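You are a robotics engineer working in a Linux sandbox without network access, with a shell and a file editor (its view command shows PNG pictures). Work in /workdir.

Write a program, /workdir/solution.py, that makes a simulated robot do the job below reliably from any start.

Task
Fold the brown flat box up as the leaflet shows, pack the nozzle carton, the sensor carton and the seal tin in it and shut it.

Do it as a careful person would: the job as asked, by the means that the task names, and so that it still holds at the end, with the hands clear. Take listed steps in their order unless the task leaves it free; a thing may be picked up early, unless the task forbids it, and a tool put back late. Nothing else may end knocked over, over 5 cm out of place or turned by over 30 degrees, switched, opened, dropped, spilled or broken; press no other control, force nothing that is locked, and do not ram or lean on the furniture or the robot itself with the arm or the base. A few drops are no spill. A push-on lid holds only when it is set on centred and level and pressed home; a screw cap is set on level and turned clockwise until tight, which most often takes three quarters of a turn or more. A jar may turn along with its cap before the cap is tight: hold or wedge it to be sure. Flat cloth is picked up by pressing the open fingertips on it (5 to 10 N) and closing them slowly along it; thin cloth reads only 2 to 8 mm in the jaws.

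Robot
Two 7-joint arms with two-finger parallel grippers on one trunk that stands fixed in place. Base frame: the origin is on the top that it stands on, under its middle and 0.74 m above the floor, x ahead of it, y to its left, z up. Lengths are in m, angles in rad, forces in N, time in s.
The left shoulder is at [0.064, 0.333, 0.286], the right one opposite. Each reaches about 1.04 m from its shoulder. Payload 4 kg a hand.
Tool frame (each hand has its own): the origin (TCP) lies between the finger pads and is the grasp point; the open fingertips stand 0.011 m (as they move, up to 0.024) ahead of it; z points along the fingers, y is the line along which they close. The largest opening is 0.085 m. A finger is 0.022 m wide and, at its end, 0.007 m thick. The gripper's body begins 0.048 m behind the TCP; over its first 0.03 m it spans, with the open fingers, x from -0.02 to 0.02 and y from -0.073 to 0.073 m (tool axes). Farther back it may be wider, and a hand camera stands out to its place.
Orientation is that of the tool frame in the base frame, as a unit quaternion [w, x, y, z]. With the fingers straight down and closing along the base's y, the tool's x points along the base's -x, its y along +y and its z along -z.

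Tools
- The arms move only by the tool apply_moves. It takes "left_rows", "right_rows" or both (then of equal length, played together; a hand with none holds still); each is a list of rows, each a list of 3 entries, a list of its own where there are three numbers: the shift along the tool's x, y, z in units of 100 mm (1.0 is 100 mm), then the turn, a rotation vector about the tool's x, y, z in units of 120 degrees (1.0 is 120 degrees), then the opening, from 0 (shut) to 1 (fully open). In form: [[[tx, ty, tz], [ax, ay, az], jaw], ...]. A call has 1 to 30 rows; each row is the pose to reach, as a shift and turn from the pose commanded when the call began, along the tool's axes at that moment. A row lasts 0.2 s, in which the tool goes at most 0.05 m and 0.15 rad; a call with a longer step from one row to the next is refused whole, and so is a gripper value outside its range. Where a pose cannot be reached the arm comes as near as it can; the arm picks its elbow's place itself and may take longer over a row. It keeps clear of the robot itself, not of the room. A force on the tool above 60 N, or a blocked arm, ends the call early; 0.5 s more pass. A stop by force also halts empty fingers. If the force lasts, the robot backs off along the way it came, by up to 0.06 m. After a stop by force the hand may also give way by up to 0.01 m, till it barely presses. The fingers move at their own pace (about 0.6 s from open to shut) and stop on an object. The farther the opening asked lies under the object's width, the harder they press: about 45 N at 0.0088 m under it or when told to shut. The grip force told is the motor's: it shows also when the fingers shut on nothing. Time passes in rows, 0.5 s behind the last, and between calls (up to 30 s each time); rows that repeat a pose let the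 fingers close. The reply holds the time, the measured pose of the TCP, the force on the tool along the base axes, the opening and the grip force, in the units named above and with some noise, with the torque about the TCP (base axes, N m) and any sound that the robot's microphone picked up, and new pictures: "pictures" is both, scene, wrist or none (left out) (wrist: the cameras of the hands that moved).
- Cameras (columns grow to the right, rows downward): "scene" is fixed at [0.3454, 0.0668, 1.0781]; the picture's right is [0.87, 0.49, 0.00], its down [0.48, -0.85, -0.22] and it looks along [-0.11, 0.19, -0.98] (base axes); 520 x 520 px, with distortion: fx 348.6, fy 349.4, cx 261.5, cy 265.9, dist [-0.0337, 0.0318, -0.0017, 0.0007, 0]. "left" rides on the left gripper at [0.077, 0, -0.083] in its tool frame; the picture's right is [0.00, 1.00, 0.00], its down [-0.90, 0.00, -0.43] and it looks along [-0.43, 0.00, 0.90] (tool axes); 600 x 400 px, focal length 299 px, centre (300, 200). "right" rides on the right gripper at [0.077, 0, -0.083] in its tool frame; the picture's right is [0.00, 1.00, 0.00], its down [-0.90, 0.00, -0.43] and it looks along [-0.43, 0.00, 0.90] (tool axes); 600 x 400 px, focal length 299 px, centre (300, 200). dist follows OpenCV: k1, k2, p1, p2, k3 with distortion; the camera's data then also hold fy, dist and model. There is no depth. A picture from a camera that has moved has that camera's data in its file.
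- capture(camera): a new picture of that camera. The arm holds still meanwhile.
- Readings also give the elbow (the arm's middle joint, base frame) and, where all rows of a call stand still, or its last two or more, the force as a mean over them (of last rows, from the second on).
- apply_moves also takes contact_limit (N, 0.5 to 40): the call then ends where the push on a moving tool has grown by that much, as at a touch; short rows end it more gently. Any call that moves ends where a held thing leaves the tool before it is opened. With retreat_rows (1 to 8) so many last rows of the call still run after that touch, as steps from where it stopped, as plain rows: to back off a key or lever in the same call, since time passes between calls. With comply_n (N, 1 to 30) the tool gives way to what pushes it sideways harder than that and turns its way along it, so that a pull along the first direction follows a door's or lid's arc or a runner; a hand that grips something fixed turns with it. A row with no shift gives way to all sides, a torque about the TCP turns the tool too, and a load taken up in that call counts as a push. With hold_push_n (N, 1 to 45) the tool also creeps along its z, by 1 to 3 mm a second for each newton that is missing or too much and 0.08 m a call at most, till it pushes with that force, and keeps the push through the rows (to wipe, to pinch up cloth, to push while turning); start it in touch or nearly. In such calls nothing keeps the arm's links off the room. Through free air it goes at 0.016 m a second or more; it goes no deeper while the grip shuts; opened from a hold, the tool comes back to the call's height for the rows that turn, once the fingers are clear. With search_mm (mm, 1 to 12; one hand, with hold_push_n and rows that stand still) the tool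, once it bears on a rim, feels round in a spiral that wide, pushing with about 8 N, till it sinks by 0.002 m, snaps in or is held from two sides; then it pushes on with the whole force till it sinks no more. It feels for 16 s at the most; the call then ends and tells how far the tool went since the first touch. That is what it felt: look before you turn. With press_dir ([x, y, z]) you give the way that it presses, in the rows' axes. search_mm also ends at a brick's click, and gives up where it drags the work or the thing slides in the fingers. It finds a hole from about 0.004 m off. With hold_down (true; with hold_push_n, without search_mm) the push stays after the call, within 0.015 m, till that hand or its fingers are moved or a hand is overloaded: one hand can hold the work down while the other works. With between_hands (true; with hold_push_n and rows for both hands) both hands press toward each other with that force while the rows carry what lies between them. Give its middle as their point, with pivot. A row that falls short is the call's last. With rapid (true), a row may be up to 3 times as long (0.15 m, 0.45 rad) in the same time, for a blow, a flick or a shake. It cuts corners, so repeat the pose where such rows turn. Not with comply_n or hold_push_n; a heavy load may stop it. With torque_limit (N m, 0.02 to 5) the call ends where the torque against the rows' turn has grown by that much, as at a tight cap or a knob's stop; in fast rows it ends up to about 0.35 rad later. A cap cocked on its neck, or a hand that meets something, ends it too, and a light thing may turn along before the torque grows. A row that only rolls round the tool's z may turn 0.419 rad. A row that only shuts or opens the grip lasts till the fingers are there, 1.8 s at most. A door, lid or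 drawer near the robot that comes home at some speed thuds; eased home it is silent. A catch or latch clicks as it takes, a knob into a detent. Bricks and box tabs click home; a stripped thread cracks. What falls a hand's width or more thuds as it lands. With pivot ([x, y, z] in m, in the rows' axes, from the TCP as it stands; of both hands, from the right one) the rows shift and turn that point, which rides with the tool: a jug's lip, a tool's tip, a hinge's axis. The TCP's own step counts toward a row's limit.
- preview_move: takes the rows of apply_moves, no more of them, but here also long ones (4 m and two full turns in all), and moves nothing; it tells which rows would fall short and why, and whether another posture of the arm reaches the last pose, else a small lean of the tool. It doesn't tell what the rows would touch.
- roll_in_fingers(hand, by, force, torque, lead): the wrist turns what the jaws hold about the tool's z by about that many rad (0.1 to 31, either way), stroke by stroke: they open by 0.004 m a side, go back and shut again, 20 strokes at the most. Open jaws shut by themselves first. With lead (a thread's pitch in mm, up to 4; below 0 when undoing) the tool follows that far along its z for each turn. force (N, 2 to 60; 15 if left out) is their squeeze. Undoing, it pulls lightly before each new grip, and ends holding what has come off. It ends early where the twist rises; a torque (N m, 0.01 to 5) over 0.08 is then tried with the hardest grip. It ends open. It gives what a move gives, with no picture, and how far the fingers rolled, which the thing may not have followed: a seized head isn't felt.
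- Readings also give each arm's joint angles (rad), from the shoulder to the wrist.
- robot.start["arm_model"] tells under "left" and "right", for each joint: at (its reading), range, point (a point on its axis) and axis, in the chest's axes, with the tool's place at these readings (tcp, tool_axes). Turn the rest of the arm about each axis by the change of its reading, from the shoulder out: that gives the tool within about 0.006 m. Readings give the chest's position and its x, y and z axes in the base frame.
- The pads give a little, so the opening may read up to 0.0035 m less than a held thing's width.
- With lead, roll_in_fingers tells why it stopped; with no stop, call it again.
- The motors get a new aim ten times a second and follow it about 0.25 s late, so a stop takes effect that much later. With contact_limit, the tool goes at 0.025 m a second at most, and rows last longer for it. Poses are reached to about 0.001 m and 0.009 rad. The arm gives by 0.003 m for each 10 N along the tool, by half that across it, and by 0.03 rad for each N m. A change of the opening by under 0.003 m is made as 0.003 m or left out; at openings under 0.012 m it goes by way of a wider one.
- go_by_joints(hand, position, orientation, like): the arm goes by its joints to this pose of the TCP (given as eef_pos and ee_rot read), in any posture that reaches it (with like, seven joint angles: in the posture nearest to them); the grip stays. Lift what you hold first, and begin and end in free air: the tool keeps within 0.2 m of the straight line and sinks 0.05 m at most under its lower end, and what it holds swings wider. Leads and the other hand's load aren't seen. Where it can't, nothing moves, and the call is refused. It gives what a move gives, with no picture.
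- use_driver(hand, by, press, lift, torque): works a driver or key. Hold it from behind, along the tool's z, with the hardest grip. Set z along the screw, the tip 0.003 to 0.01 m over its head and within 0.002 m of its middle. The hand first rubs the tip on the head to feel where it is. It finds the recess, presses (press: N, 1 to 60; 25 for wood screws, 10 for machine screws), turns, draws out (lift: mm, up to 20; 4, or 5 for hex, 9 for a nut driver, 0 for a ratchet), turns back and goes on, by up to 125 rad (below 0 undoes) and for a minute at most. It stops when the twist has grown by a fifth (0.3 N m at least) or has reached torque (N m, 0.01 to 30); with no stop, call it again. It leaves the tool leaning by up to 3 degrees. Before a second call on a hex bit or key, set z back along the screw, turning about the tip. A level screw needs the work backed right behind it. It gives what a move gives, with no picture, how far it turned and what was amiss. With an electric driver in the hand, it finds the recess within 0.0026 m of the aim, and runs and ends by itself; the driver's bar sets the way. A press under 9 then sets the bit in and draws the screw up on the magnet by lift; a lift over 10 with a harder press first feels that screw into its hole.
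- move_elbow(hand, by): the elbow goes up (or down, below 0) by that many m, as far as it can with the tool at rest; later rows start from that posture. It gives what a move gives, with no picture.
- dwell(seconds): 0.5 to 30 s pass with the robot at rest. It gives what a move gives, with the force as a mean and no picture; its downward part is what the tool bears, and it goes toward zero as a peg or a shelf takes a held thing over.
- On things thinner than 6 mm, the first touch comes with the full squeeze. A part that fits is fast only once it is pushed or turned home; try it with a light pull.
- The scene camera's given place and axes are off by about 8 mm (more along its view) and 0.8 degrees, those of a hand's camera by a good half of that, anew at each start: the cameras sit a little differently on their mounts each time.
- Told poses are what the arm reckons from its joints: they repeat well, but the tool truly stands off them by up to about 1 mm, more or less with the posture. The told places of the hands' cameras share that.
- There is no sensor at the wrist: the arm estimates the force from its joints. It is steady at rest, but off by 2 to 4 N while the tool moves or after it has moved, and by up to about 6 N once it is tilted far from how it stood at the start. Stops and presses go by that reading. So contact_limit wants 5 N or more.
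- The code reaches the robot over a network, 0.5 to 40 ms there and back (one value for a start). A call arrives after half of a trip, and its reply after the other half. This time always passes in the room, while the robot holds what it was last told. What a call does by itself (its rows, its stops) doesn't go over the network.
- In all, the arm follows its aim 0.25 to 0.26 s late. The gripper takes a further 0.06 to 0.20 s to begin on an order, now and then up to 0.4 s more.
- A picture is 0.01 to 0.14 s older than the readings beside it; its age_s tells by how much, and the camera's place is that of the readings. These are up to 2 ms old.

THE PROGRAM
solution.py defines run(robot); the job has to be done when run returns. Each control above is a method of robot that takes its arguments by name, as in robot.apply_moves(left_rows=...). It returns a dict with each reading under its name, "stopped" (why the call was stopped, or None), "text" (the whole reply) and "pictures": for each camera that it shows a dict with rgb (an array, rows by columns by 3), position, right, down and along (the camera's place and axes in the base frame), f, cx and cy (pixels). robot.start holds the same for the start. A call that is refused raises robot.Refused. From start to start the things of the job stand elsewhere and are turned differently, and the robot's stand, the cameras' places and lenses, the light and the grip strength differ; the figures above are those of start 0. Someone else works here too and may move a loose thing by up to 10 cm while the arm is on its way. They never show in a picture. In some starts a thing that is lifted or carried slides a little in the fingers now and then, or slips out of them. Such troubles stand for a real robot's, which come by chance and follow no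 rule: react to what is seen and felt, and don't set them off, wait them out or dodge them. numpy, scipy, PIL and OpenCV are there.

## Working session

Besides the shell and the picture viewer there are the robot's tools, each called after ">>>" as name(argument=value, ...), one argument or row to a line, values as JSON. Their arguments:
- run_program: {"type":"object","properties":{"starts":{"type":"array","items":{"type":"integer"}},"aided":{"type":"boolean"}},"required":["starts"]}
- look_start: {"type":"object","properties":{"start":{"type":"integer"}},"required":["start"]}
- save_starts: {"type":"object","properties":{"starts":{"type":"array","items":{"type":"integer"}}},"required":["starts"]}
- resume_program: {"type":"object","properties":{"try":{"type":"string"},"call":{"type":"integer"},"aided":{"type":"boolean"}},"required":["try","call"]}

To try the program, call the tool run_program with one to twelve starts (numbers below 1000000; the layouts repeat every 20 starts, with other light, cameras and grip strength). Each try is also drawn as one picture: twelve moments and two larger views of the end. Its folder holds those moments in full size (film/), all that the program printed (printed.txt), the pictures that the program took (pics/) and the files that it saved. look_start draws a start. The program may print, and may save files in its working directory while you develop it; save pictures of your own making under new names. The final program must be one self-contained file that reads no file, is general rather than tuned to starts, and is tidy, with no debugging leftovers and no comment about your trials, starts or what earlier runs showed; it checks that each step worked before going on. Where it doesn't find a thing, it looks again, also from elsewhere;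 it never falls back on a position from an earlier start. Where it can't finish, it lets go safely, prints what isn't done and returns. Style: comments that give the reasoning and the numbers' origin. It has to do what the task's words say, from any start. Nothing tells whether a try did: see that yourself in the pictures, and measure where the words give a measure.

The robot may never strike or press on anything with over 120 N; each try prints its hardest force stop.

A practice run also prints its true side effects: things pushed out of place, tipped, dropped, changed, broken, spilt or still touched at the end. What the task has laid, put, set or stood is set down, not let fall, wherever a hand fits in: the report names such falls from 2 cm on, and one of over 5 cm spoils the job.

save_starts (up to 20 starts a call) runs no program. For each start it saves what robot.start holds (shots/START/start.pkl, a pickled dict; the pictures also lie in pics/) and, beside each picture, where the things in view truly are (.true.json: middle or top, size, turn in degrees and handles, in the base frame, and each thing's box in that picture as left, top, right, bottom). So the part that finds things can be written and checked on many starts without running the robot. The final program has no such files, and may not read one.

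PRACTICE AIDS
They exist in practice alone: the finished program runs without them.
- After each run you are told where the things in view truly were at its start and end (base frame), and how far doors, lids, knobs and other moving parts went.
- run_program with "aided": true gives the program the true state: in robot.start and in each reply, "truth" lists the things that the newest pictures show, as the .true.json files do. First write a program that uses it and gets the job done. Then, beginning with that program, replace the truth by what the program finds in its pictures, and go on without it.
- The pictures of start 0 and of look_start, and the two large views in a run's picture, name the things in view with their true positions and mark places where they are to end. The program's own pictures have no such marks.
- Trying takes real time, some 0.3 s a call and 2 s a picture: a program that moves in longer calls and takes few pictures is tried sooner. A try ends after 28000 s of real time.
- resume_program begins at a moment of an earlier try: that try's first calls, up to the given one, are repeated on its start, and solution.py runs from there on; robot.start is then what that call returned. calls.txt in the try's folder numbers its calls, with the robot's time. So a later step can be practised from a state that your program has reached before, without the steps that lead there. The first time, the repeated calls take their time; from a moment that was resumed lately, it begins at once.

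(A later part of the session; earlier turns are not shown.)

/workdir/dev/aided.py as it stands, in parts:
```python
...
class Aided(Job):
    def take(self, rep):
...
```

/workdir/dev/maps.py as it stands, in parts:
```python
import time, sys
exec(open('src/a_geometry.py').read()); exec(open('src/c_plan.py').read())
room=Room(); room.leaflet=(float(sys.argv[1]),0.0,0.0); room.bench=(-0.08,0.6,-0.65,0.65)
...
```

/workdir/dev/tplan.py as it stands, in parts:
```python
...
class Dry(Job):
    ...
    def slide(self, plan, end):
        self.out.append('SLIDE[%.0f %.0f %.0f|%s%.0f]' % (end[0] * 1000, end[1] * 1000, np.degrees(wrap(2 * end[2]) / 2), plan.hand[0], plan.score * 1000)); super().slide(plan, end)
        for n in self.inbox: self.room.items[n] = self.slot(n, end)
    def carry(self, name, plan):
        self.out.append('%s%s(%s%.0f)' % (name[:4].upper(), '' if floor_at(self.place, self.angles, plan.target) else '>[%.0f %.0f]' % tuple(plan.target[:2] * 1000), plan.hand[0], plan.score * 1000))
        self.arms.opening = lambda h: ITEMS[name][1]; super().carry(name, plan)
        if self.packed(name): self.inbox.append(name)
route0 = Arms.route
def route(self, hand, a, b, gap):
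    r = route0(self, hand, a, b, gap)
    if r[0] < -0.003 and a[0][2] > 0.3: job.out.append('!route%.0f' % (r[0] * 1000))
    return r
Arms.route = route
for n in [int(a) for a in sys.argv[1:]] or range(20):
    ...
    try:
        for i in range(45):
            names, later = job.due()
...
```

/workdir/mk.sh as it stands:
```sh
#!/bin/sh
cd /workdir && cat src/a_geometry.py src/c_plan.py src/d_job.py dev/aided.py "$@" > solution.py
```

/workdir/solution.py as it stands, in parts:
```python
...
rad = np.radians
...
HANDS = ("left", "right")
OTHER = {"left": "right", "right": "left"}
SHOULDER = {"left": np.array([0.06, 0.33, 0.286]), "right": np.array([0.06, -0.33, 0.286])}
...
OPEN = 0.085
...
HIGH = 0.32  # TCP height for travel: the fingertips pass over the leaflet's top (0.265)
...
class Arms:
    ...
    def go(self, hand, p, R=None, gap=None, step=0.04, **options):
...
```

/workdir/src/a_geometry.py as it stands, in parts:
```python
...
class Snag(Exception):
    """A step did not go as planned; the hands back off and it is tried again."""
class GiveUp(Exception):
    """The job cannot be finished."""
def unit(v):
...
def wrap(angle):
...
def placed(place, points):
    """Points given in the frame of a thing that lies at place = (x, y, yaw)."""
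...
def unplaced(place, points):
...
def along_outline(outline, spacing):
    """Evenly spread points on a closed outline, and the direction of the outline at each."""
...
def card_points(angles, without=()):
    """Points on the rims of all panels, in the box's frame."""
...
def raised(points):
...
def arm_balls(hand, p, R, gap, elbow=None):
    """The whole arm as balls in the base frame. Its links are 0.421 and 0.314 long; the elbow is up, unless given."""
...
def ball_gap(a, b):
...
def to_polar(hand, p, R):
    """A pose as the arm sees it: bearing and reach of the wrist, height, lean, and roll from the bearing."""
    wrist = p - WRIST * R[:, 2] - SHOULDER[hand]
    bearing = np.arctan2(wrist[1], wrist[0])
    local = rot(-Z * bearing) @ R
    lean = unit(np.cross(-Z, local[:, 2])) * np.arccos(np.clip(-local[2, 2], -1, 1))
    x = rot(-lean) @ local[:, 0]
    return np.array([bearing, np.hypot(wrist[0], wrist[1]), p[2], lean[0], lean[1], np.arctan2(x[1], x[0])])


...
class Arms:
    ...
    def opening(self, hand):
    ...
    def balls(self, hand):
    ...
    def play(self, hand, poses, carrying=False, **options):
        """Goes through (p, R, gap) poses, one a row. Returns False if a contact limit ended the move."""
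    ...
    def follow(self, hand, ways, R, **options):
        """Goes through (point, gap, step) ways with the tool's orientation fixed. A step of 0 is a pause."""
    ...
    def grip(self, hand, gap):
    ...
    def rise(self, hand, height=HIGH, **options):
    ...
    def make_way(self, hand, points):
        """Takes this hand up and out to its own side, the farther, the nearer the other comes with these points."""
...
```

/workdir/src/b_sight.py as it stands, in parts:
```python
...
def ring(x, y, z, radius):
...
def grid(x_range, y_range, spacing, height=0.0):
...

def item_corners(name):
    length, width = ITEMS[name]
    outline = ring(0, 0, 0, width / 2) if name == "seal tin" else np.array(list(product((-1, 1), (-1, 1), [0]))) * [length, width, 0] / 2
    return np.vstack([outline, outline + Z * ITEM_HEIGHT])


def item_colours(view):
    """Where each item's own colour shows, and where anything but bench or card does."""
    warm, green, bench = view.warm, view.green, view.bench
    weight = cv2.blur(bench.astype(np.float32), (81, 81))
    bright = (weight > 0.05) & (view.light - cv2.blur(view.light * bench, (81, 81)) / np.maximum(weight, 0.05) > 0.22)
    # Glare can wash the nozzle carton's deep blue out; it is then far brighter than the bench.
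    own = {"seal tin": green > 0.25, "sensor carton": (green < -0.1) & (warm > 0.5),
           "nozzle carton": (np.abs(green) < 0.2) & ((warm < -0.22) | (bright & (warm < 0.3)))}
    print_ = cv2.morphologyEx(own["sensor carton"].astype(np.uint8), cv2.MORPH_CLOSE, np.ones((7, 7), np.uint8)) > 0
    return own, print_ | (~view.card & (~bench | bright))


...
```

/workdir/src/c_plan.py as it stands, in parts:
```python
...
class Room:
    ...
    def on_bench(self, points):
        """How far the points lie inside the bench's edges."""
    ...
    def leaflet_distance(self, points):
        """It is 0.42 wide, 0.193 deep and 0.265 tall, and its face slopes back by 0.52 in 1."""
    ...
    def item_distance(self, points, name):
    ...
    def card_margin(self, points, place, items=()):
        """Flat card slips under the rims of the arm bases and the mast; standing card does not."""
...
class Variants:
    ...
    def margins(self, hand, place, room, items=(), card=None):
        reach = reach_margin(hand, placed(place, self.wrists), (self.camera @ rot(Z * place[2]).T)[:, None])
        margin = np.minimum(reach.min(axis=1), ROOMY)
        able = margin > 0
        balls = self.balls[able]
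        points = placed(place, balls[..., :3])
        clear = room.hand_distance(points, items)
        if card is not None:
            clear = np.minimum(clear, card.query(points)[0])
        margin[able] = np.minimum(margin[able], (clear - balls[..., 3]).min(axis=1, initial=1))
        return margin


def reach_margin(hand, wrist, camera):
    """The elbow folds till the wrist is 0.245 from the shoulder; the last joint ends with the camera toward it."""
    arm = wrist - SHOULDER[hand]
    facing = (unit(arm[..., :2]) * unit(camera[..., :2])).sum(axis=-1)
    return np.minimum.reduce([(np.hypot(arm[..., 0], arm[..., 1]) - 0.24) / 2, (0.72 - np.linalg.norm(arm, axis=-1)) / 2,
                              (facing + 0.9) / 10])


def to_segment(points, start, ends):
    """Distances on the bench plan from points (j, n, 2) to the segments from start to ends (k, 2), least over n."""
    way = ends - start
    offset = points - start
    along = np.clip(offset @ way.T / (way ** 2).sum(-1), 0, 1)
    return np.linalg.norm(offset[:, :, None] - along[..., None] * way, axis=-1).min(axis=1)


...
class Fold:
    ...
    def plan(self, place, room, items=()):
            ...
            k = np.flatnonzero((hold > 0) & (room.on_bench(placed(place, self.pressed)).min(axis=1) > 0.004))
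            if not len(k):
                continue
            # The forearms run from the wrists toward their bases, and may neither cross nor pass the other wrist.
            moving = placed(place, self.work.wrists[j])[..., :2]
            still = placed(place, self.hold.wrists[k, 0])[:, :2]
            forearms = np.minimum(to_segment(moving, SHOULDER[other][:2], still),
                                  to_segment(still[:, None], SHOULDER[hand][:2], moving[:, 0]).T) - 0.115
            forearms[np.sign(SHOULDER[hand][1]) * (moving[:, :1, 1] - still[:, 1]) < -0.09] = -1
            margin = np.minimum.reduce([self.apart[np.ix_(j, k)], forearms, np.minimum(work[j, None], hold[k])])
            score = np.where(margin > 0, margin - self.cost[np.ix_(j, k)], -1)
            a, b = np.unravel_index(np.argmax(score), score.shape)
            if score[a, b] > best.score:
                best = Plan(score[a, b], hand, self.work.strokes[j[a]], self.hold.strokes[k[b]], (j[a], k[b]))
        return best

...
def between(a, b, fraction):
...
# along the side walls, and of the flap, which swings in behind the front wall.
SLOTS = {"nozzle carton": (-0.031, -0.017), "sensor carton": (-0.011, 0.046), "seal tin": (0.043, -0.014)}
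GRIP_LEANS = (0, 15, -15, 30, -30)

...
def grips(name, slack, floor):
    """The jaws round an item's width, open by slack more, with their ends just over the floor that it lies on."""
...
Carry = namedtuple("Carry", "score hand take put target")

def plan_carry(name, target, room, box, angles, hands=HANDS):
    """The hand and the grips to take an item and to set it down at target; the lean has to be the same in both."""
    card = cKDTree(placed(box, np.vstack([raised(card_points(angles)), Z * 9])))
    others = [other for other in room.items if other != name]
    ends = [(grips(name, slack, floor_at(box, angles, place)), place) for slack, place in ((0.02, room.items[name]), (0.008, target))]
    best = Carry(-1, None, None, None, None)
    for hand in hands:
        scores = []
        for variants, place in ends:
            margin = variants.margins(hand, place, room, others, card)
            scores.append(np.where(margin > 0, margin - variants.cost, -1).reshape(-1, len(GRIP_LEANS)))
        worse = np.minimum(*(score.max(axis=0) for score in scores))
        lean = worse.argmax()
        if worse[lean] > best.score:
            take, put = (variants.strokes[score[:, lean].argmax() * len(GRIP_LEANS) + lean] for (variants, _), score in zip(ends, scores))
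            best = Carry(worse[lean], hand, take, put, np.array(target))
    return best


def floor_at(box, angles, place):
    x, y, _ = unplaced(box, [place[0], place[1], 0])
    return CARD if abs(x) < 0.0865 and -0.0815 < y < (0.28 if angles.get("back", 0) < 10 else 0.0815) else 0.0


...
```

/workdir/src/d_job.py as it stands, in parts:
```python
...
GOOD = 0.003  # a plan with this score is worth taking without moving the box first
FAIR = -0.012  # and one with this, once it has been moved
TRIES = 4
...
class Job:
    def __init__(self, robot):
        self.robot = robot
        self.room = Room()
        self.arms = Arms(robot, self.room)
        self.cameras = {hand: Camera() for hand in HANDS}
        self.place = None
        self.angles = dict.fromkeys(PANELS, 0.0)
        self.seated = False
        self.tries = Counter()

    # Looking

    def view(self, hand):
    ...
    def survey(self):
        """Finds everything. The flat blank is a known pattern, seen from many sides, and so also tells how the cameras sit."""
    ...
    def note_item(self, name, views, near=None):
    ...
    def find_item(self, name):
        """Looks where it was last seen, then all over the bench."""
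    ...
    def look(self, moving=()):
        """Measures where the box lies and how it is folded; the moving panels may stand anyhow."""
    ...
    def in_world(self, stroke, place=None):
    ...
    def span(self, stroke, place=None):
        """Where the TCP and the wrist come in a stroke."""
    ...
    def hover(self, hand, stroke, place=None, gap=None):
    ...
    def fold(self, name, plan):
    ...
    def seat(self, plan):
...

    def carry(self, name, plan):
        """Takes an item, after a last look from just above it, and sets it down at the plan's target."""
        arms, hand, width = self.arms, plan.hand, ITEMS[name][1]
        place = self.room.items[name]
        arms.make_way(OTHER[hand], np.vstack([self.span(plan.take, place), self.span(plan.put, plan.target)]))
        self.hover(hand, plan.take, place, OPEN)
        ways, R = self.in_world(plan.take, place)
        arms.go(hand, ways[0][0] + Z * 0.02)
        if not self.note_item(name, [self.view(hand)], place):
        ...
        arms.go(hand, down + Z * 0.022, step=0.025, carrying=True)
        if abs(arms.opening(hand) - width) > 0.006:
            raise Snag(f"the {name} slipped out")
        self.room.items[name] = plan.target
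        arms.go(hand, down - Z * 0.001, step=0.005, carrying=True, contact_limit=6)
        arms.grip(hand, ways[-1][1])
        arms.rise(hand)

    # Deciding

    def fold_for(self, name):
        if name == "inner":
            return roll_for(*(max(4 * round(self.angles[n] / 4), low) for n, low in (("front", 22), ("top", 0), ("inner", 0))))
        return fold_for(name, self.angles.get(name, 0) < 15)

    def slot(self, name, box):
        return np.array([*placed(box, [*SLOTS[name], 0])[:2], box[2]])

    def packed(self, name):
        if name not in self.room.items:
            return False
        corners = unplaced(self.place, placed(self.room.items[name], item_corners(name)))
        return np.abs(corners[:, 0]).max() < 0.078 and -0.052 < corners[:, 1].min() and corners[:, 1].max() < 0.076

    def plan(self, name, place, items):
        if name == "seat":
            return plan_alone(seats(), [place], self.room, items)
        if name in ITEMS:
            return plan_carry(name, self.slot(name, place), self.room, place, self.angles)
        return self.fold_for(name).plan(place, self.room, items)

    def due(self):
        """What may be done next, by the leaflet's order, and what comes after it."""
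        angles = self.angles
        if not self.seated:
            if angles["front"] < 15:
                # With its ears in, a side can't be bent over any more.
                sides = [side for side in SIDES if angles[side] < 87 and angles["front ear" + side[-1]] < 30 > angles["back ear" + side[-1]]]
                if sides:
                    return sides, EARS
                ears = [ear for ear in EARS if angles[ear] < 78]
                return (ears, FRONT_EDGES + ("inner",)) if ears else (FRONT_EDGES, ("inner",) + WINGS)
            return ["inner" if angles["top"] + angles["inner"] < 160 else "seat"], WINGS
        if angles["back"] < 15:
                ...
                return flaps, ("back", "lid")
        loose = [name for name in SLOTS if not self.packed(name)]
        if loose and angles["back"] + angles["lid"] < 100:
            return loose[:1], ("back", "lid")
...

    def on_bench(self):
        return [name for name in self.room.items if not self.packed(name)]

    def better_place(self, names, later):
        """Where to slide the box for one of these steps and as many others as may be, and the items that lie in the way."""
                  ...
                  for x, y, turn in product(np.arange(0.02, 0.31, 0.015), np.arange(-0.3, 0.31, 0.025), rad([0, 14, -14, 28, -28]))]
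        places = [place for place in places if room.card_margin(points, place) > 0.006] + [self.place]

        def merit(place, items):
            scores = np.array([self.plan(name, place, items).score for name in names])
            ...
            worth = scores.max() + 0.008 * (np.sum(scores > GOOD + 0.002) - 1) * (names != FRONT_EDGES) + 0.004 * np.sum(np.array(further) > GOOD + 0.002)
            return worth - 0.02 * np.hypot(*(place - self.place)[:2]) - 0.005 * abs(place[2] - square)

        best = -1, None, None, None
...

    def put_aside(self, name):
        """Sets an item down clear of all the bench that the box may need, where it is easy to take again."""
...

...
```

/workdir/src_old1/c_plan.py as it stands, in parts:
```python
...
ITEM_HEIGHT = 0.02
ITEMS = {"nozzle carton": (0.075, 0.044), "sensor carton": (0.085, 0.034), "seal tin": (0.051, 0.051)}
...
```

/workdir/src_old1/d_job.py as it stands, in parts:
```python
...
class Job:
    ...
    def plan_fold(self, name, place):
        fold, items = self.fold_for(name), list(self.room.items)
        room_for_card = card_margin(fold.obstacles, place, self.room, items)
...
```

```bash
cd /workdir; python3 - <<'E'
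import re
p='src/c_plan.py'; s=open(p).read()
s=s.replace('SLOTS = {"nozzle carton": (-0.031, -0.017), "sensor carton": (-0.011, 0.046), "seal tin": (0.043, -0.014)}',
            'SLOTS = {"nozzle carton": (-0.031, -0.009), "sensor carton": (-0.014, 0.047), "seal tin": (0.043, -0.010)}')
open(p,'w').write(s)

p='src/d_job.py'; s=open(p).read()
s=s.replace('''        self.seated = False
        self.tries = Counter()
''','''        self.seated = False
        self.moved = False  # whether the box has been slid for the step that is due
        self.set_in = set()  # the items that were set down in the box
        self.tries = Counter()
''')
a=s.index('    def carry(self, name, plan):'); b=s.index('    # Deciding')
s=s[:a]+'''    def take(self, name, plan):
        """Grips an item, after a last look from just above it."""
        arms, hand, width = self.arms, plan.hand, ITEMS[name][1]
        place = self.room.items[name]
        arms.make_way(OTHER[hand], np.vstack([self.span(plan.take, place), self.span(plan.put, plan.target)]))
        self.hover(hand, plan.take, place, OPEN)
        ways, R = self.in_world(plan.take, place)
        arms.go(hand, ways[0][0] + Z * 0.02)
        if not self.note_item(name, [self.view(hand)], place):
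            raise Snag(f"the {name} has been moved")
        seen = self.room.items[name]
        seen[2] = place[2] + (0 if name == "seal tin" else wrap(2 * (seen[2] - place[2])) / 2)
        if np.hypot(*(seen - place)[:2]) > 0.012 or abs(seen[2] - place[2]) > rad(15):
            raise Snag(f"the {name} has been moved")
        ways, R = self.in_world(plan.take, seen)
        arms.follow(hand, ways[:-1], R)
        if not arms.follow(hand, ways[-1:], R, contact_limit=10):
            raise Snag(f"a finger came down on the {name}")
        arms.grip(hand, width - 0.009)
        self.check_grip(hand, name)

    def check_grip(self, hand, name):
        if abs(self.arms.opening(hand) - ITEMS[name][1]) > 0.006:
            raise Snag(f"the {name} is not in the fingers")

    def put(self, name, hand, stroke, target):
        """The item travels as low as the way allows, in case it slips, and is lowered till it bears."""
        arms = self.arms
        ways, R = self.in_world(stroke, target)
        above, down = ways[0][0], ways[-1][0]
        for height in (above[2], 0.2, HIGH):
            room, rows = arms.route(hand, (arms.p[hand] * [1, 1, 0] + Z * height, arms.R[hand]),
                                    (above * [1, 1, 0] + Z * height, R), arms.gap[hand])
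            if room > 0.005:
                break
        arms.rise(hand, height, carrying=True)
        arms.play(hand, rows, carrying=True)
        arms.go(hand, above, step=0.025, carrying=True)
        self.check_grip(hand, name)
        arms.go(hand, down - Z * 0.001, step=0.005, carrying=True, contact_limit=7)
        self.check_grip(hand, name)
        if arms.p[hand][2] > down[2] + 0.012:
            raise Snag(f"the {name} met something on its way down")
        self.room.items[name] = np.array(target)
        arms.grip(hand, ways[-1][1])
        arms.rise(hand)

    def carry(self, name, plan):
        self.set_in.discard(name)
        self.take(name, plan)
        try:
            self.put(name, plan.hand, plan.put, plan.target)
        except Snag:
            if abs(self.arms.opening(plan.hand) - ITEMS[name][1]) < 0.006:
                self.put(name, plan.hand, plan.take, self.room.items[name])
            raise

'''+s[b:]
a=s.index('    def put_aside(self, name):')
s=s[:a]+'''    def put_aside(self, name, end):
        """Sets an item down clear of the box's way to end and of the bench it may need later, where it is easy to take again."""
        room, start = self.room, self.room.items[name]
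        square = np.round(self.place[2] / np.pi) * np.pi
        card = np.vstack([placed(between(self.place, end, f), card_points(self.angles)) for f in np.linspace(0, 1, 6)])
        spots = grid((-0.2, 0.5), (-0.7, 0.7), 0.04).reshape(-1, 3)
        x, y, _ = unplaced((0.17, 0, square), spots).T
        outside = np.maximum(np.abs(x) - 0.17, np.abs(y - 0.09) - 0.42)
        free = np.minimum.reduce([room.on_bench(spots), room.leaflet_distance(spots), cKDTree(card).query(spots)[0] - 0.04]
                                 + [room.item_distance(spots, other) for other in room.items])
        worth = np.minimum(outside, 0.06) + np.minimum(free, 0.08) - 0.03 * np.linalg.norm(spots[:, :2] - start[:2], axis=1)
        best = -1, None
        for i in sorted(np.flatnonzero(free > 0.06), key=lambda i: -worth[i])[:80]:
            for hand in HANDS:
                out = spots[i] - SHOULDER[hand]
                plan = plan_carry(name, (*spots[i, :2], np.arctan2(out[1], out[0])), room, self.place, self.angles, [hand])
                if plan.hand and worth[i] + 3 * plan.score > best[0]:
                    best = worth[i] + 3 * plan.score, plan
        if best[1] is None:
            raise GiveUp(f"no hand can take the {name}")
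        self.attempt(name + " aside")
        self.carry(name, best[1])

    def attempt(self, what):
        self.tries[what] += 1
        if self.tries[what] > TRIES:
            raise GiveUp(f"{TRIES} tries at the {what} failed")

    def step(self, names, later):
        items = self.on_bench()
        name, plan = max(((name, self.plan(name, self.place, items)) for name in names), key=lambda entry: entry[1].score)
        self.busy = []
        if plan.score < (FAIR if self.moved or name in ITEMS else GOOD):
            place, slide, gone = self.better_place(names, later)
            if gone:
                self.busy = [gone[0]]
                return self.put_aside(gone[0], place)
            if slide:
                self.attempt(f"slide for the {names[0]}")
                self.moved = True
                self.slide(slide, place)
                return self.look()
            if not plan.hand:
                raise GiveUp("no room for the " + " or ".join(names))
        self.moved, self.busy = False, [name]
        self.attempt(name)
        if name in ITEMS:
            self.carry(name, plan)
            self.set_in.add(name)
        elif name == "seat":
            self.seat(plan)
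            self.seated = True
        else:
            self.fold(name, plan)
        self.look([name])

    def let_go(self):
        """Opens the fingers a little, and draws both hands up: first the one that stands higher."""
        arms = self.arms
        for hand in sorted(HANDS, key=lambda h: -arms.p[h][2]):
            if arms.p[hand][2] < HIGH - 0.01:
                arms.grip(hand, min(max(arms.gap[hand], arms.opening(hand) + 0.012), OPEN))
                arms.rise(hand)

    def work(self):
        shaken = False
        while True:
            try:
                if shaken:
                    self.let_go()
                if self.place is None or self.room.bench is None:
                    self.survey()
                elif shaken:
                    self.look(self.busy)
                for name in ITEMS:
                    if name not in self.room.items or (shaken and name in self.busy):
                        self.find_item(name)
                shaken = False
                names, later = self.due()
                if not names:
                    return
                self.step(names, later)
            except Snag as snag:
                print(f"Looking again: {snag}.")
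                shaken = True
                self.snags += 1
                if self.snags > 15:
                    raise GiveUp("too much has gone wrong") from None


def run(robot):
    job = Job(robot)
    try:
        job.work()
        print("The box is folded, packed and shut.")
    except GiveUp as reason:
        print(f"Not done, since {reason}. Next would be: {', '.join(job.due()[0])}.")
    job.let_go()
'''
s=s.replace('''        self.tries = Counter()
''','''        self.tries = Counter()
        self.snags = 0
        self.busy = []  # what the hands last worked on
''')
s=s.replace('''        places = [place for place in places if room.card_margin(points, place) > 0.006] + [self.place]
''','''        places = [place for place in places
                  if np.abs((place - self.place) * [1, 1, 0.2]).max() > 0.012 and room.card_margin(points, place) > 0.006] + [self.place]
''')
s=s.replace('''            return worth - 0.02 * np.hypot(*(place - self.place)[:2]) - 0.005 * abs(place[2] - square)
''','''            return worth - 0.02 * np.hypot(*(place - self.place)[:2]) - 0.005 * abs(place[2] - square) - 0.002 * (place is not self.place)
''')
open(p,'w').write(s)
p='dev/tplan.py'; s=open(p).read()
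s=s.replace("for i in range(45):","for i in range(40):")
open(p,'w').write(s)
E
export OMP_NUM_THREADS=1; (timeout 560 python3 dev/tplan.py 4 5 6 7 > /tmp/p1.txt 2>&1 &); timeout 560 python3 dev/tplan.py 8 9 19 2 > /tmp/p2.txt 2>&1; sleep 5; cat /tmp/p1.txt /tmp/p2.txt
```

```text
4 [154 76 -179] side-(l-2) SLIDE[185 125 -28|l20] side+(r13) bear-(r18) fear-(l9) bear+(r8) SLIDE[200 50 -14|r20] fear+(l10) NOZZ>[480 -500](r14) SLIDE[245 250 -28|l20] front-(l10) inner(l16) wing+(r10) wing-(r5) SLIDE[290 250 -14|l9] flap(r13) NOZZ(r2) *** no room for the sensor carton | sim 642 cpu 36 pics 36
5 [85 169 -171] side-(l11) SLIDE[185 125 -28|r20] side+(r13) bear-(r15) fear-(l15) bear+(r8) NOZZ>[400 580](l17) SLIDE[305 275 -28|r15] fear+(l16) front+(l7) inner(l19) wing+(r14) flap(l13) !route-47 !route-43 SLIDE[245 300 -28|l15] wing-(l9) NOZZ(l7) SLIDE[125 125 14|r17] SENS(l0) SEAL(l3) SLIDE[275 225 -14|r15] back(r20) SLIDE[200 0 0|l18] lid(r5) | sim 844 cpu 31 pics 50
6 [155 162 179] side-(l8) SLIDE[215 125 0|r20] side+(r14) bear-(r11) fear-(l10) bear+(r10) SLIDE[245 -125 14|l20] fear+(l20) front-(l9) inner(l17) flap(r16) SENS>[480 500](l14) SLIDE[260 0 -14|l20] wing+(l13) wing-(r8) NOZZ(l4) SENS(l-3) SEAL(l4) back(r12) lid(r5) | sim 729 cpu 49 pics 44
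7 [79 -152 177] side-(r11) SLIDE[20 -150 14|l20] side+(l5) !route-19 !route-29 SLIDE[80 -100 28|l20] bear-(r11) fear-(l10) SLIDE[35 -125 14|l20] bear+(l1) !route-14 !route-14 SLIDE[245 -225 14|l-2] fear+(l15) front+(l6) inner(l16) flap(r15) SLIDE[215 -200 0|l15] wing-(r3) SLIDE[140 75 14|l9] wing+(l15) NOZZ(r10) SENS(r0) SEAL(r6) SLIDE[200 -125 0|l9] back(r8) lid(r8) | sim 838 cpu 30 pics 51
8 [178 -40 150] side-(r16) SLIDE[230 100 -14|l20] side+(r14) fear-(l20) bear-(r18) bear+(r15) fear+(l7) front-(l10) inner(l16) wing-(r12) SLIDE[275 100 0|r20] flap(r16) wing+(l14) SLIDE[230 75 0|r20] NOZZ(r-4) SLIDE[230 50 0|r20] SLIDE[230 25 0|l20] SLIDE[230 0 0|l20] SLIDE[230 -25 0|l20] *** 4 tries at the slide for the sensor carton failed | sim 651 cpu 64 pics 41
9 [153 -7 -174] side-(r-2) SLIDE[200 -150 14|l20] side+(l13) fear-(l18) fear+(l15) SLIDE[200 -75 -14|l20] bear-(r18) bear+(r10) front+(l6) inner(l11) SLIDE[215 25 0|l20] wing+(l14) flap(r13) SLIDE[155 75 -14|r20] wing-(r14) NOZZ(l0) SENS(r0) SEAL(r4) SLIDE[245 -25 0|r20] back(r13) lid(r12) | sim 779 cpu 47 pics 47
19 [138 144 -170] side-(l-33) SLIDE[155 150 14|r20] side+(r11) bear-(l8) fear-(r3) SENS>[480 -500](r14) SLIDE[245 -100 14|r20] fear+(l18) bear+(r8) front-(l9) inner(l16) flap(r16) wing-(r5) SLIDE[215 25 0|l20] wing+(l14) NOZZ(l1) SENS(r-3) SEAL(l4) back(r9) lid(r6) | sim 768 cpu 55 pics 44
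2 [218 -82 -4] side-(l-4) SLIDE[245 -75 0|l20] side+(l17) fear+(r20) bear+(l18) bear-(l16) fear-(r13) front+(r10) inner(r16) wing-(r15) flap(l14) SLIDE[260 -75 0|l20] wing+(l16) NOZZ(r-1) SLIDE[260 -50 0|l20] SENS(l0) SEAL(l6) back(l13) lid(l8) | sim 708 cpu 114 pics 43
```

```bash
cd /workdir; python3 - <<'E'
p='src/c_plan.py'; s=open(p).read()
s=s.replace('GRIP_LEANS = (0, 15, -15, 30, -30)','GRIP_LEANS = (0, 15, -15, 30, -30, 43, -43, 55, -55)  # the steep ones reach in under the own shoulder')
a=s.index('def plan_carry('); b=s.index('def floor_at')
s=s[:a]+'''def plan_carry(name, target, room, box, angles, contents=(), hands=HANDS):
    """The hand and the grips to take an item and to set it down at target; the lean has to be the same in both."""
    tops = [placed(place, item_corners(other, 0.01)) for other, place in contents if other != name]
    card = cKDTree(placed(box, np.vstack([raised(card_points(angles)), Z * 9] + tops)))
    others = [other for other in room.items if other != name]
    ends = [(grips(name, slack, floor_at(box, angles, place)), place) for slack, place in ((0.02, room.items[name]), (0.008, target))]
    best = Carry(-1, None, None, None, None)
    for hand in hands:
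        scores = []
        for variants, place in ends:
            margin = variants.margins(hand, place, room, others, card)
            scores.append(np.where(margin > 0, margin - variants.cost, -1).reshape(-1, len(GRIP_LEANS)))
        worse = np.minimum(*(score.max(axis=0) for score in scores))
        lean = worse.argmax()
        if worse[lean] > best.score:
            take, put = (variants.strokes[score[:, lean].argmax() * len(GRIP_LEANS) + lean] for (variants, _), score in zip(ends, scores))
            best = Carry(worse[lean], hand, take, put, np.array(target))
    return best


'''+s[b:]
s=s.replace("            clear = np.minimum(clear, card.query(points)[0])\n","            clear = np.minimum(clear, card.query(points)[0] + 0.005)  # the fingers are flatter than their balls\n")
open(p,'w').write(s)

p='src/b_sight.py'; s=open(p).read()
a=s.index('def item_corners(name):'); b=s.index('def item_colours')
s=s[:a]+'''def item_corners(name, spacing=None):
    length, width = ITEMS[name]
    outline = np.array([[1, 1, 0], [-1, 1, 0], [-1, -1, 0], [1, -1, 0]]) * [length, width, 0] / 2
    if name == "seal tin":
        outline = ring(0, 0, 0, width / 2)
    elif spacing:
        outline = along_outline(outline, spacing)[0]
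    return np.vstack([outline, outline + Z * ITEM_HEIGHT])


'''+s[b:]
open(p,'w').write(s)

p='src/d_job.py'; s=open(p).read()
s=s.replace('''        self.set_in = set()  # the items that were set down in the box
''','''        self.packed = {}  # the items that were set down in the box: their places in its frame
''')
s=s.replace('''        self.room.items[name] = np.array(target)
        arms.grip(hand, ways[-1][1])''','''        self.room.items[name] = np.array(target)
        arms.grip(hand, ways[-1][1])''')
s=s.replace('''        self.set_in.discard(name)
''','')
s=s.replace('''            self.set_in.add(name)
''','''            del self.room.items[name]
            self.packed[name] = np.array([*SLOTS[name], 0])
''')
a=s.index('    def packed(self, name):'); b=s.index('    def plan(self, name, place, items):')
s=s[:a]+s[b:]
s=s.replace("return plan_carry(name, self.slot(name, place), self.room, place, self.angles)","return plan_carry(name, self.slot(name, place), self.room, place, self.angles, self.packed.items())")
s=s.replace("if not self.packed(name)]\n        if loose","if name not in self.packed]\n        if loose")
a=s.index('    def on_bench(self):'); b=s.index('    def better_place')
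s=s[:a]+s[b:]
s=s.replace("self.on_bench()","list(self.room.items)")
s=s.replace("room, self.place, self.angles, [hand])","room, self.place, self.angles, hands=[hand])")
s=s.replace('''            if not plan.hand:
                raise GiveUp("no room''','''            if name in ITEMS and not plan.hand:
                self.busy = [name]
                return self.put_aside(name, self.place)
            if not plan.hand:
                raise GiveUp("no room''')
s=s.replace("                    if name not in self.room.items or (shaken and name in self.busy):","                    if name not in self.packed and (name not in self.room.items or (shaken and name in self.busy)):")
open(p,'w').write(s)

p='dev/tplan.py'; s=open(p).read()
s=s.replace("        for n in self.inbox: self.room.items[n] = self.slot(n, end)\n","")
s=s.replace("        if self.packed(name): self.inbox.append(name)\n","")
s=s.replace("""    if r[0] < -0.003 and a[0][2] > 0.3: job.out.append('!route%.0f' % (r[0] * 1000))""","""    if r[0] < -0.003 and a[0][2] > 0.3:
        o = self.balls(OTHER[hand]); g = min(ball_gap(arm_balls(hand, *q), o) for q in r[1]); ge = ball_gap(arm_balls(hand, *r[1][-1]), o); gs = ball_gap(arm_balls(hand, *r[1][0]), o)
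        job.out.append('!route%.0f{%s %s>%s other %s gap %.0f/%.0f/%.0f}' % (r[0] * 1000, hand[0], (a[0][:2] * 1000).round(), (b[0][:2] * 1000).round(), (self.p[OTHER[hand]] * 1000).round(), gs * 1000, g * 1000, ge * 1000))""")
open(p,'w').write(s)
E
export OMP_NUM_THREADS=1; (timeout 560 python3 dev/tplan.py 4 5 7 12 > /tmp/p1.txt 2>&1 &); timeout 560 python3 dev/tplan.py 8 11 2 > /tmp/p2.txt 2>&1; sleep 25; cat /tmp/p1.txt /tmp/p2.txt
```

```text
4 [154 76 -179] side-(l-2) SLIDE[185 125 -28|l20] side+(r13) bear-(r18) fear-(l9) bear+(r8) SLIDE[200 50 -14|r20] fear+(l10) NOZZ>[480 -500](r14) SLIDE[245 250 -28|l20] front-(l10) inner(l16) wing+(r10) wing-(r5) SLIDE[290 250 -14|l9] flap(r13) NOZZ(r2) SLIDE[230 225 0|r15] SENS(r-7) SEAL(l-2) back(r16) SLIDE[200 -75 0|l13] lid(r10) | sim 828 cpu 50 pics 50
5 [85 169 -171] side-(l11) SLIDE[185 125 -28|r20] side+(r13) bear-(r15) fear-(l15) bear+(r8) NOZZ>[400 580](l17) SLIDE[305 275 -28|r15] fear+(l16) front+(l7) inner(l19) wing+(r14) flap(l13) !route-47{l [347. 448.]>[140. -26.] other [245. 105.  15.] gap 199/-36/18} !route-43{l [140. -26.]>[347. 448.] other [245. 105.  15.] gap 26/-32/199} SLIDE[245 300 -28|l15] wing-(l9) NOZZ(l12) SENS(l1) SEAL(l-2) back(r20) SLIDE[200 0 0|l18] lid(r5) | sim 764 cpu 31 pics 46
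7 [79 -152 177] side-(r11) SLIDE[20 -150 14|l20] side+(l5) !route-19{l [367. 286.]>[-137. -158.] other [  43. -111.   16.] gap 293/-13/153} !route-29{l [-137. -158.]>[367. 286.] other [  43. -111.   16.] gap 137/29/291} SLIDE[80 -100 28|l20] bear-(r11) fear-(l10) SLIDE[35 -125 14|l20] bear+(l1) !route-14{l [367. 287.]>[ -81. -238.] other [  64. -109.   16.] gap 292/15/97} !route-14{l [ -81. -238.]>[367. 287.] other [  64. -109.   16.] gap 91/14/304} SLIDE[245 -225 14|l-2] fear+(l15) front+(l6) inner(l16) flap(r15) SLIDE[215 -200 0|l15] wing-(r3) SLIDE[140 75 14|l9] wing+(l15) NOZZ(r13) SENS(r6) SEAL(r12) SLIDE[200 -125 0|l9] back(r8) lid(r8) | sim 842 cpu 30 pics 51
12 [72 -149 174] side-(r9) SEAL>[440 300](l17) SLIDE[245 50 -28|l7] side+(r14) fear-(l20) bear+(r15) fear+(l12) SLIDE[200 50 -28|r20] bear-(r20) front-(l10) inner(l19) wing-(r11) SLIDE[185 100 0|r20] flap(r12) wing+(l5) NOZZ(r15) SENS(r3) SEAL(l12) back(r7) SLIDE[215 -50 0|r18] lid(r11) | sim 836 cpu 39 pics 46
8 [178 -40 150] side-(r16) SLIDE[230 100 -14|l20] side+(r14) fear-(l20) bear-(r18) bear+(r15) fear+(l7) front-(l10) inner(l16) wing-(r12) SLIDE[275 100 0|r20] flap(r16) wing+(l14) NOZZ(r-4) SENS(r6) SEAL(r12) back(r17) lid(r5) | sim 721 cpu 33 pics 41
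11 [35 154 -5] side+(r1) SLIDE[35 150 -14|r20] side-(r6) !route-8{r [ 367. -286.]>[-122.  158.] other [ 58. 111.  16.] gap 297/-3/143} !route-20{r [-122.  158.]>[ 367. -286.] other [ 58. 111.  16.] gap 128/34/285} bear+(l7) SLIDE[65 300 -28|r5] fear+(r10) fear-(r7) SLIDE[95 125 28|r12] bear-(r17) front+(l9) SLIDE[125 125 14|r20] inner(r9) SEAL>[-80 -140](l20) SLIDE[140 -50 0|r20] wing-(r15) wing+(l13) SLIDE[110 -75 -28|l20] flap(l16) NOZZ(l4) SENS(l6) SEAL(r12) !route-24{r [ 266. -562.]>[ -85. -141.] other [370. 322. 320.] gap 560/272/384} !route-3{r [ -85. -141.]>[140. -99.] other [370. 322. 320.] gap 375/258/258} SLIDE[140 -175 0|l20] back(l-5) SLIDE[140 0 0|l20] lid(l-1) | sim 999 cpu 40 pics 54
2 [218 -82 -4] side-(l-4) SLIDE[245 -75 0|l20] side+(l17) fear+(r20) bear+(l18) bear-(l16) fear-(r13) front+(r10) inner(r16) wing-(r15) flap(l14) SLIDE[260 -75 0|l20] wing+(l16) NOZZ(r-1) SENS(l6) SEAL(l12) back(l12) lid(l6) | sim 685 cpu 108 pics 41
```

```bash
cd /workdir; python3 - <<'E'
p='src/c_plan.py'; s=open(p).read()
a=s.index('def reach_margin('); b=s.index('def to_segment')
s=s[:a]+'''def reach_margin(hand, wrist, camera):
    """The elbow folds till the wrist is 0.245 from the shoulder; the last joint ends with the camera toward it.

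    Between the shoulder and the mast there is no way through, so a wrist stays before them or on the outer side."""
    arm = wrist - SHOULDER[hand]
    facing = (unit(arm[..., :2]) * unit(camera[..., :2])).sum(axis=-1)
    open_side = np.maximum(wrist[..., 0] - 0.02, arm[..., 1] * np.sign(SHOULDER[hand][1]) + 0.12)
    return np.minimum.reduce([(np.hypot(arm[..., 0], arm[..., 1]) - 0.24) / 2, (0.72 - np.linalg.norm(arm, axis=-1)) / 2,
                              (facing + 0.9) / 10, open_side / 2])


'''+s[b:]
s=s.replace('''            forearms[np.sign(SHOULDER[hand][1]) * (moving[:, :1, 1] - still[:, 1]) < -0.09] = -1
            margin = np.minimum.reduce([self.apart[np.ix_(j, k)], forearms, np.minimum(work[j, None], hold[k])])
''','''            uncrossed = (np.sign(SHOULDER[hand][1]) * (moving[:, :1, 1] - still[:, 1]) + 0.05) / 5
            margin = np.minimum.reduce([self.apart[np.ix_(j, k)], forearms, uncrossed, np.minimum(work[j, None], hold[k])])
''')
open(p,'w').write(s)
p='src/a_geometry.py'; s=open(p).read()
s=s.replace('''    bearing = np.arctan2(wrist[1], wrist[0])
    local''','''    outer = np.sign(SHOULDER[hand][1]) * 0.9  # the way behind the shoulder leads round its outer side
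    bearing = outer + wrap(np.arctan2(wrist[1], wrist[0]) - outer)
    local''')
open(p,'w').write(s)
E
export OMP_NUM_THREADS=1; (timeout 570 python3 dev/tplan.py 5 7 12 0 1 3 10 13 14 > /tmp/p1.txt 2>&1 &); timeout 570 python3 dev/tplan.py 11 15 16 17 18 19 9 > /tmp/p2.txt 2>&1; sleep 5; cat /tmp/p1.txt /tmp/p2.txt | cut -c1-700
```

```text
5 [85 169 -171] side-(l-42) NOZZ>[320 460](l17) SLIDE[215 150 -14|r20] side+(r8) bear+(r17) fear-(l14) bear-(r9) NOZZ>[400 580](l20) SLIDE[305 275 -28|r17] fear+(l16) front+(l7) inner(l19) flap(r7) wing+(r7) SLIDE[245 300 -28|l15] wing-(l4) NOZZ(l12) SENS(l1) SEAL(l-2) back(r20) SLIDE[200 0 0|l18] lid(r5) | sim 766 cpu 36 pics 47
7 [79 -152 177] side-(l-17) *** no room for the side+ | sim 52 cpu 9 pics 2
12 [72 -149 174] side-(l-17) SEAL>[480 60](r20) SLIDE[275 175 -28|l20] side+(r10) fear-(l20) bear+(r20) bear-(r18) fear+(l10) front-(l7) inner(l19) SLIDE[215 300 0|r16] wing-(l14) flap(r10) wing+(r8) SLIDE[215 250 0|r16] NOZZ(r12) !route-12{r [ 11. 181.]>[240. 259.] other [238. 584. 320.] gap 33/-1/25} SENS(r3) SEAL(r12) back(r16) SLIDE[215 -50 0|l2] lid(r11) | sim 798 cpu 52 pics 46
0 [106 165 18] side+(l-1) SLIDE[230 150 0|r20] side-(r14) bear+(l18) fear-(r17) fear+(r15) SLIDE[215 100 14|l20] bear-(r13) front+(r6) inner(r11) SEAL>[-200 500](l20) SLIDE[215 0 -14|l20] flap(l16) wing-(r11) wing+(l11) NOZZ(l15) SENS(l6) SEAL(l11) back(l9) lid(l9) | sim 735 cpu 81 pics 44
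1 [157 -115 172] side-(r8) SLIDE[215 -125 0|l20] side+(l14) fear-(l15) bear-(r11) fear+(l10) SLIDE[260 -100 -14|l20] bear+(r14) front+(l7) inner(l18) flap(r11) SLIDE[245 50 0|l20] wing+(l15) SLIDE[260 25 -28|l20] wing-(r14) NOZZ(r12) SENS(r6) SEAL(l12) SLIDE[275 100 0|r20] back(r17) lid(r5) | sim 769 cpu 68 pics 47
3 [183 -46 158] side-(r15) SLIDE[275 25 -14|l20] side+(l15) bear+(r20) fear-(l18) fear+(l16) bear-(r12) front-(l10) inner(l20) wing+(l14) flap(r11) SLIDE[290 75 -28|r20] wing-(r17) *** no hand can take the nozzle carton | sim 535 cpu 45 pics 28
11 [35 154 -5] side+(r-18) *** no room for the side- | sim 54 cpu 8 pics 2
15 [229 128 8] side+(l16) side-(r9) bear+(l18) fear+(r15) fear-(r15) SLIDE[290 75 0|l20] bear-(l16) front+(r10) inner(r18) flap(l14) wing-(r8) SLIDE[305 0 14|l20] wing+(l16) NOZZ(l15) SENS(l6) SEAL(r12) back(l13) lid(l7) | sim 687 cpu 56 pics 41
16 [161 -41 -179] side-(l5) NOZZ>[400 300](l8) SLIDE[245 25 -28|l18] side+(r9) fear-(l20) bear+(r15) fear+(l12) SLIDE[200 50 -28|r20] bear-(r20) front-(l10) inner(l17) SEAL>[480 60](r20) SLIDE[230 300 0|l10] wing-(l14) wing+(r14) flap(r11) NOZZ(l12) SENS(r3) SEAL(r6) back(r18) SLIDE[215 -50 0|l6] lid(r11) | sim 834 cpu 58 pics 47
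17 [171 70 167] side-(r12) SLIDE[245 -50 14|l20] side+(l13) fear-(l20) fear+(l15) bear+(r12) bear-(r9) front-(l10) inner(l13) flap(r16) wing+(l8) SLIDE[245 75 -14|l20] wing-(r17) NOZZ(l12) SENS(r-2) SEAL(l12) back(r10) SLIDE[305 -75 0|r20] lid(r19) | sim 727 cpu 34 pics 43
18 [142 131 -173] side-(r-43) SENS>[400 -540](r17) SLIDE[230 -100 14|r20] side+(l14) bear-(r20) fear+(l15) fear-(l15) bear+(r7) front-(l7) inner(l13) flap(r14) wing-(r5) SLIDE[230 50 0|l20] wing+(l15) NOZZ(l12) SENS(r6) SEAL(l12) back(r11) lid(r5) | sim 743 cpu 53 pics 42
19 [138 144 -170] side-(r-46) SENS>[480 -500](r14) SLIDE[230 -125 14|r20] side+(l14) fear+(l17) bear-(r13) fear-(l9) SLIDE[290 -175 28|l20] bear+(r10) front+(l10) inner(l20) wing+(r4) SLIDE[230 -50 14|l20] flap(r16) wing-(r8) NOZZ(l1) SENS(r-1) SEAL(l12) back(r10) lid(r10) | sim 749 cpu 55 pics 44
9 [153 -7 -174] side-(r-2) SLIDE[215 -150 14|l20] side+(l8) fear+(l17) fear-(l10) SLIDE[200 -75 -14|l20] bear-(r18) bear+(r10) front+(l6) inner(l11) SLIDE[215 25 0|l20] wing+(l14) flap(r13) SLIDE[185 100 -14|r20] wing-(r8) NOZZ(l-2) SENS(r6) SEAL(r12) SLIDE[245 275 -14|r-1] back(r20) SLIDE[230 75 14|r-1] lid(r9) | sim 805 cpu 43 pics 49
```

```bash
cd /workdir; grep -l -i drag dev/t*.py dev/base.py src_old1/*; grep -n -i -A16 "def drag" dev/base.py src_old1/* dev/t*.py | head -60; python3 - <<'E'
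import json,glob
for n in range(20):
    seen={}
    for f in glob.glob(f'/workdir/shots/{n}/pics/*.true.json'):
        for t in json.load(open(f))['things']:
            if t['name'] in('nozzle carton','sensor carton','seal tin','leaflet','brown flat box'): seen[t['name']]=(round(t['centre'][0]*1000),round(t['centre'][1]*1000),int(t['yaw']))
    print(n,*[k[:4]+str(seen.get(k)).replace(' ','') for k in('brown flat box','nozzle carton','sensor carton','seal tin','leaflet')])
E
```

```text
dev/t5.py
0 brow(106,165,18) nozz(138,-198,-15) sens(255,532,-88) seal(135,-84,-75) leafNone
1 brow(157,-115,172) nozz(138,181,-83) sens(113,-604,-140) seal(224,233,17) leaf(478,-135,-93)
2 brow(218,-82,-4) nozz(220,-401,21) sensNone seal(1,-168,114) leafNone
3 brow(183,-46,158) nozz(3,117,-75) sens(129,-553,-160) seal(143,219,8) leaf(498,-177,-91)
4 brow(154,76,-179) nozz(256,361,-96) sens(161,-355,72) seal(158,362,157) leaf(433,3,-103)
5 brow(85,169,-171) nozz(320,326,71) sens(181,-236,10) sealNone leaf(432,2,-108)
6 brow(155,162,179) nozz(273,380,118) sens(27,-197,17) seal(191,504,-48) leaf(476,32,-89)
7 brow(79,-152,177) nozz(252,242,-10) sens(144,-624,179) seal(-3,165,97) leaf(415,-103,-72)
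8 brow(178,-40,150) nozz(153,320,114) sens(241,-569,-87) seal(9,160,-123) leaf(482,-116,-90)
9 brow(153,-7,-173) nozz(187,333,-164) sens(310,-507,53) seal(104,237,-148) leaf(439,6,-87)
10 brow(235,-313,-15) nozz(298,-590,-105) sens(218,75,-68) seal(142,-544,161) leafNone
11 brow(35,154,-5) nozz(51,-226,-27) sens(-14,645,-22) seal(103,-123,84) leafNone
12 brow(72,-149,174) nozzNone sens(234,-487,-53) sealNone leaf(406,-242,-92)
13 brow(228,67,17) nozz(77,-120,-156) sens(315,485,135) seal(265,-265,15) leafNone
14 brow(183,-18,172) nozz(24,158,94) sens(224,-489,-11) seal(172,240,-79) leaf(452,-242,-101)
15 brow(229,128,8) nozz(269,-164,43) sens(24,596,103) seal(124,-73,8) leafNone
16 brow(161,-41,-179) nozz(252,228,-94) sens(209,-514,145) seal(158,241,38) leaf(393,-276,-95)
17 brow(171,69,167) nozz(308,299,36) sens(185,-435,-164) seal(243,417,5) leaf(497,3,-83)
18 brow(142,131,-173) nozz(309,386,-166) sens(320,-278,134) seal(150,532,4) leaf(447,84,-72)
19 brow(138,144,-170) nozz(234,364,148) sens(290,-267,-81) seal(170,496,-26) leaf(435,78,-77)
```

View /workdir/runs/053_start3/film.png

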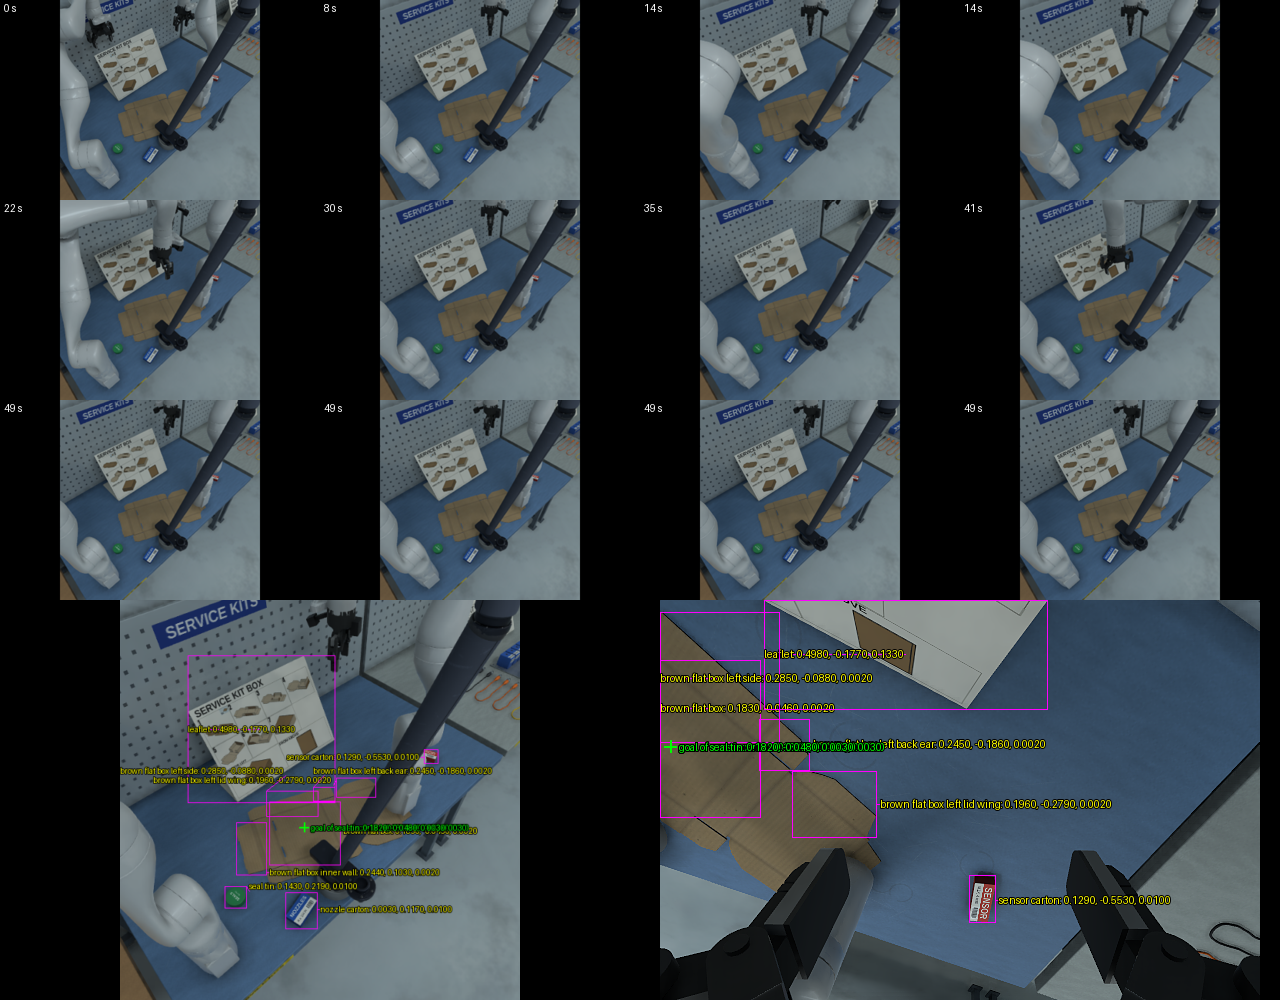

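```bash
cd /workdir; grep -n -i -B2 -A22 "drag" dev/t5.py | head -70; grep -l -i "drag" runs/*/printed.txt | head; for f in $(grep -l -i "drag" runs/*/printed.txt | head -3); do echo $f; grep -i drag $f | cut -c1-220 | head -12; done
```

```text
1-def run(robot):
2-    b = Bot(robot); T = Truth(b)
3:    # drag the blank with two open fingertips
4-    h = 'right'
5-    R = frame_x(-Z, [1, 0, 0]); p = T.P(0, 0.03, 0.003 + 0.011)
6-    tgt = np.array([0.2, 0.0, 0]); Rd = rotv([0, 0, -T.yaw])
7-    p2 = tgt + Rd @ (p - T.c)
8-    b.move('left', ([0.4, 0.3, 0.3],))
9-    b.reach(h, [(p + Z * 0.01, R), (p2, Rd @ R)], jaw=1)
10-    f0 = b.force(h)
11-    b.move(h, (p - Z * 0.004,), (None,), step=0.004); b.show(h, 'pressed')
12:    b.move(h, (p2 - Z * 0.004, Rd @ R), step=0.01); b.show(h, 'dragged'); print(f0)
13:    b.move(h, (p2 + Z * 0.05,)); T.look('dragged')
14-    b.move(h, (p2 + Z * 0.2 + [0.1, -0.1, 0],))
15-    zr = unit([0.1, 0.0, -1]); Rr = frame_x(zr, [-1, 0.6, 0])
16-    ph = T.P(-0.02, 0.0, 0.003)
17-    b.reach('left', [(ph - zr * TIP + Z * 0.01, Rr)])
18-    b.move('left', (ph - zr * TIP - Z * 0.009,), (None,), step=0.004)
19-    b.show('left', 'held')
20-    c0, R0 = T.c.copy(), T.R.copy()
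21-    P = lambda x, y, z: c0 + R0 @ np.array([x, y, z])
22-    V = lambda x, y, z=0: R0 @ np.array([x, y, z], float)
23-    def trial(first, side, lean, dz, push):
24-        a = np.radians(lean)
25-        zt = V(-np.sin(a), 0, -np.cos(a))
26-        R = frame_x(zt, V(0, -1)) if side == 'back' else frame_x(zt, V(1, 0))
27-        half = 0.007 if side == 'back' else 0.011
28-        lead = zt * TIP + half * V(-np.cos(a), 0, np.sin(a))     # TCP -> leading corner
29-        lift = 2 * half * np.sin(a)
30-        edge = 0.1357
31-        def at(x, z): return (P(x, -0.02, z) - lead, R)
32-        if first: b.reach(h, [at(edge + 0.008, 0.02)])
33-        b.move(h, at(edge + 0.008, 0.005), at(edge + 0.008, lift + dz), step=0.02)
34-        f0 = b.force(h)
35-        z0 = lift + dz
runs/015_start2/printed.txt
runs/015_start2/printed.txt
dragged right t 13.2 pos [0.2004 0.0287 0.0132] err [ 0.4 -1.3  3.2] F [ 1.6 -4.9  8.3] gap 0.086 q [ 1.2   0.68  0.01  2.06 -0.01  0.4  -1.12]
dragged | box [0.205, -0.033, 0.002] -3.0 0 
```

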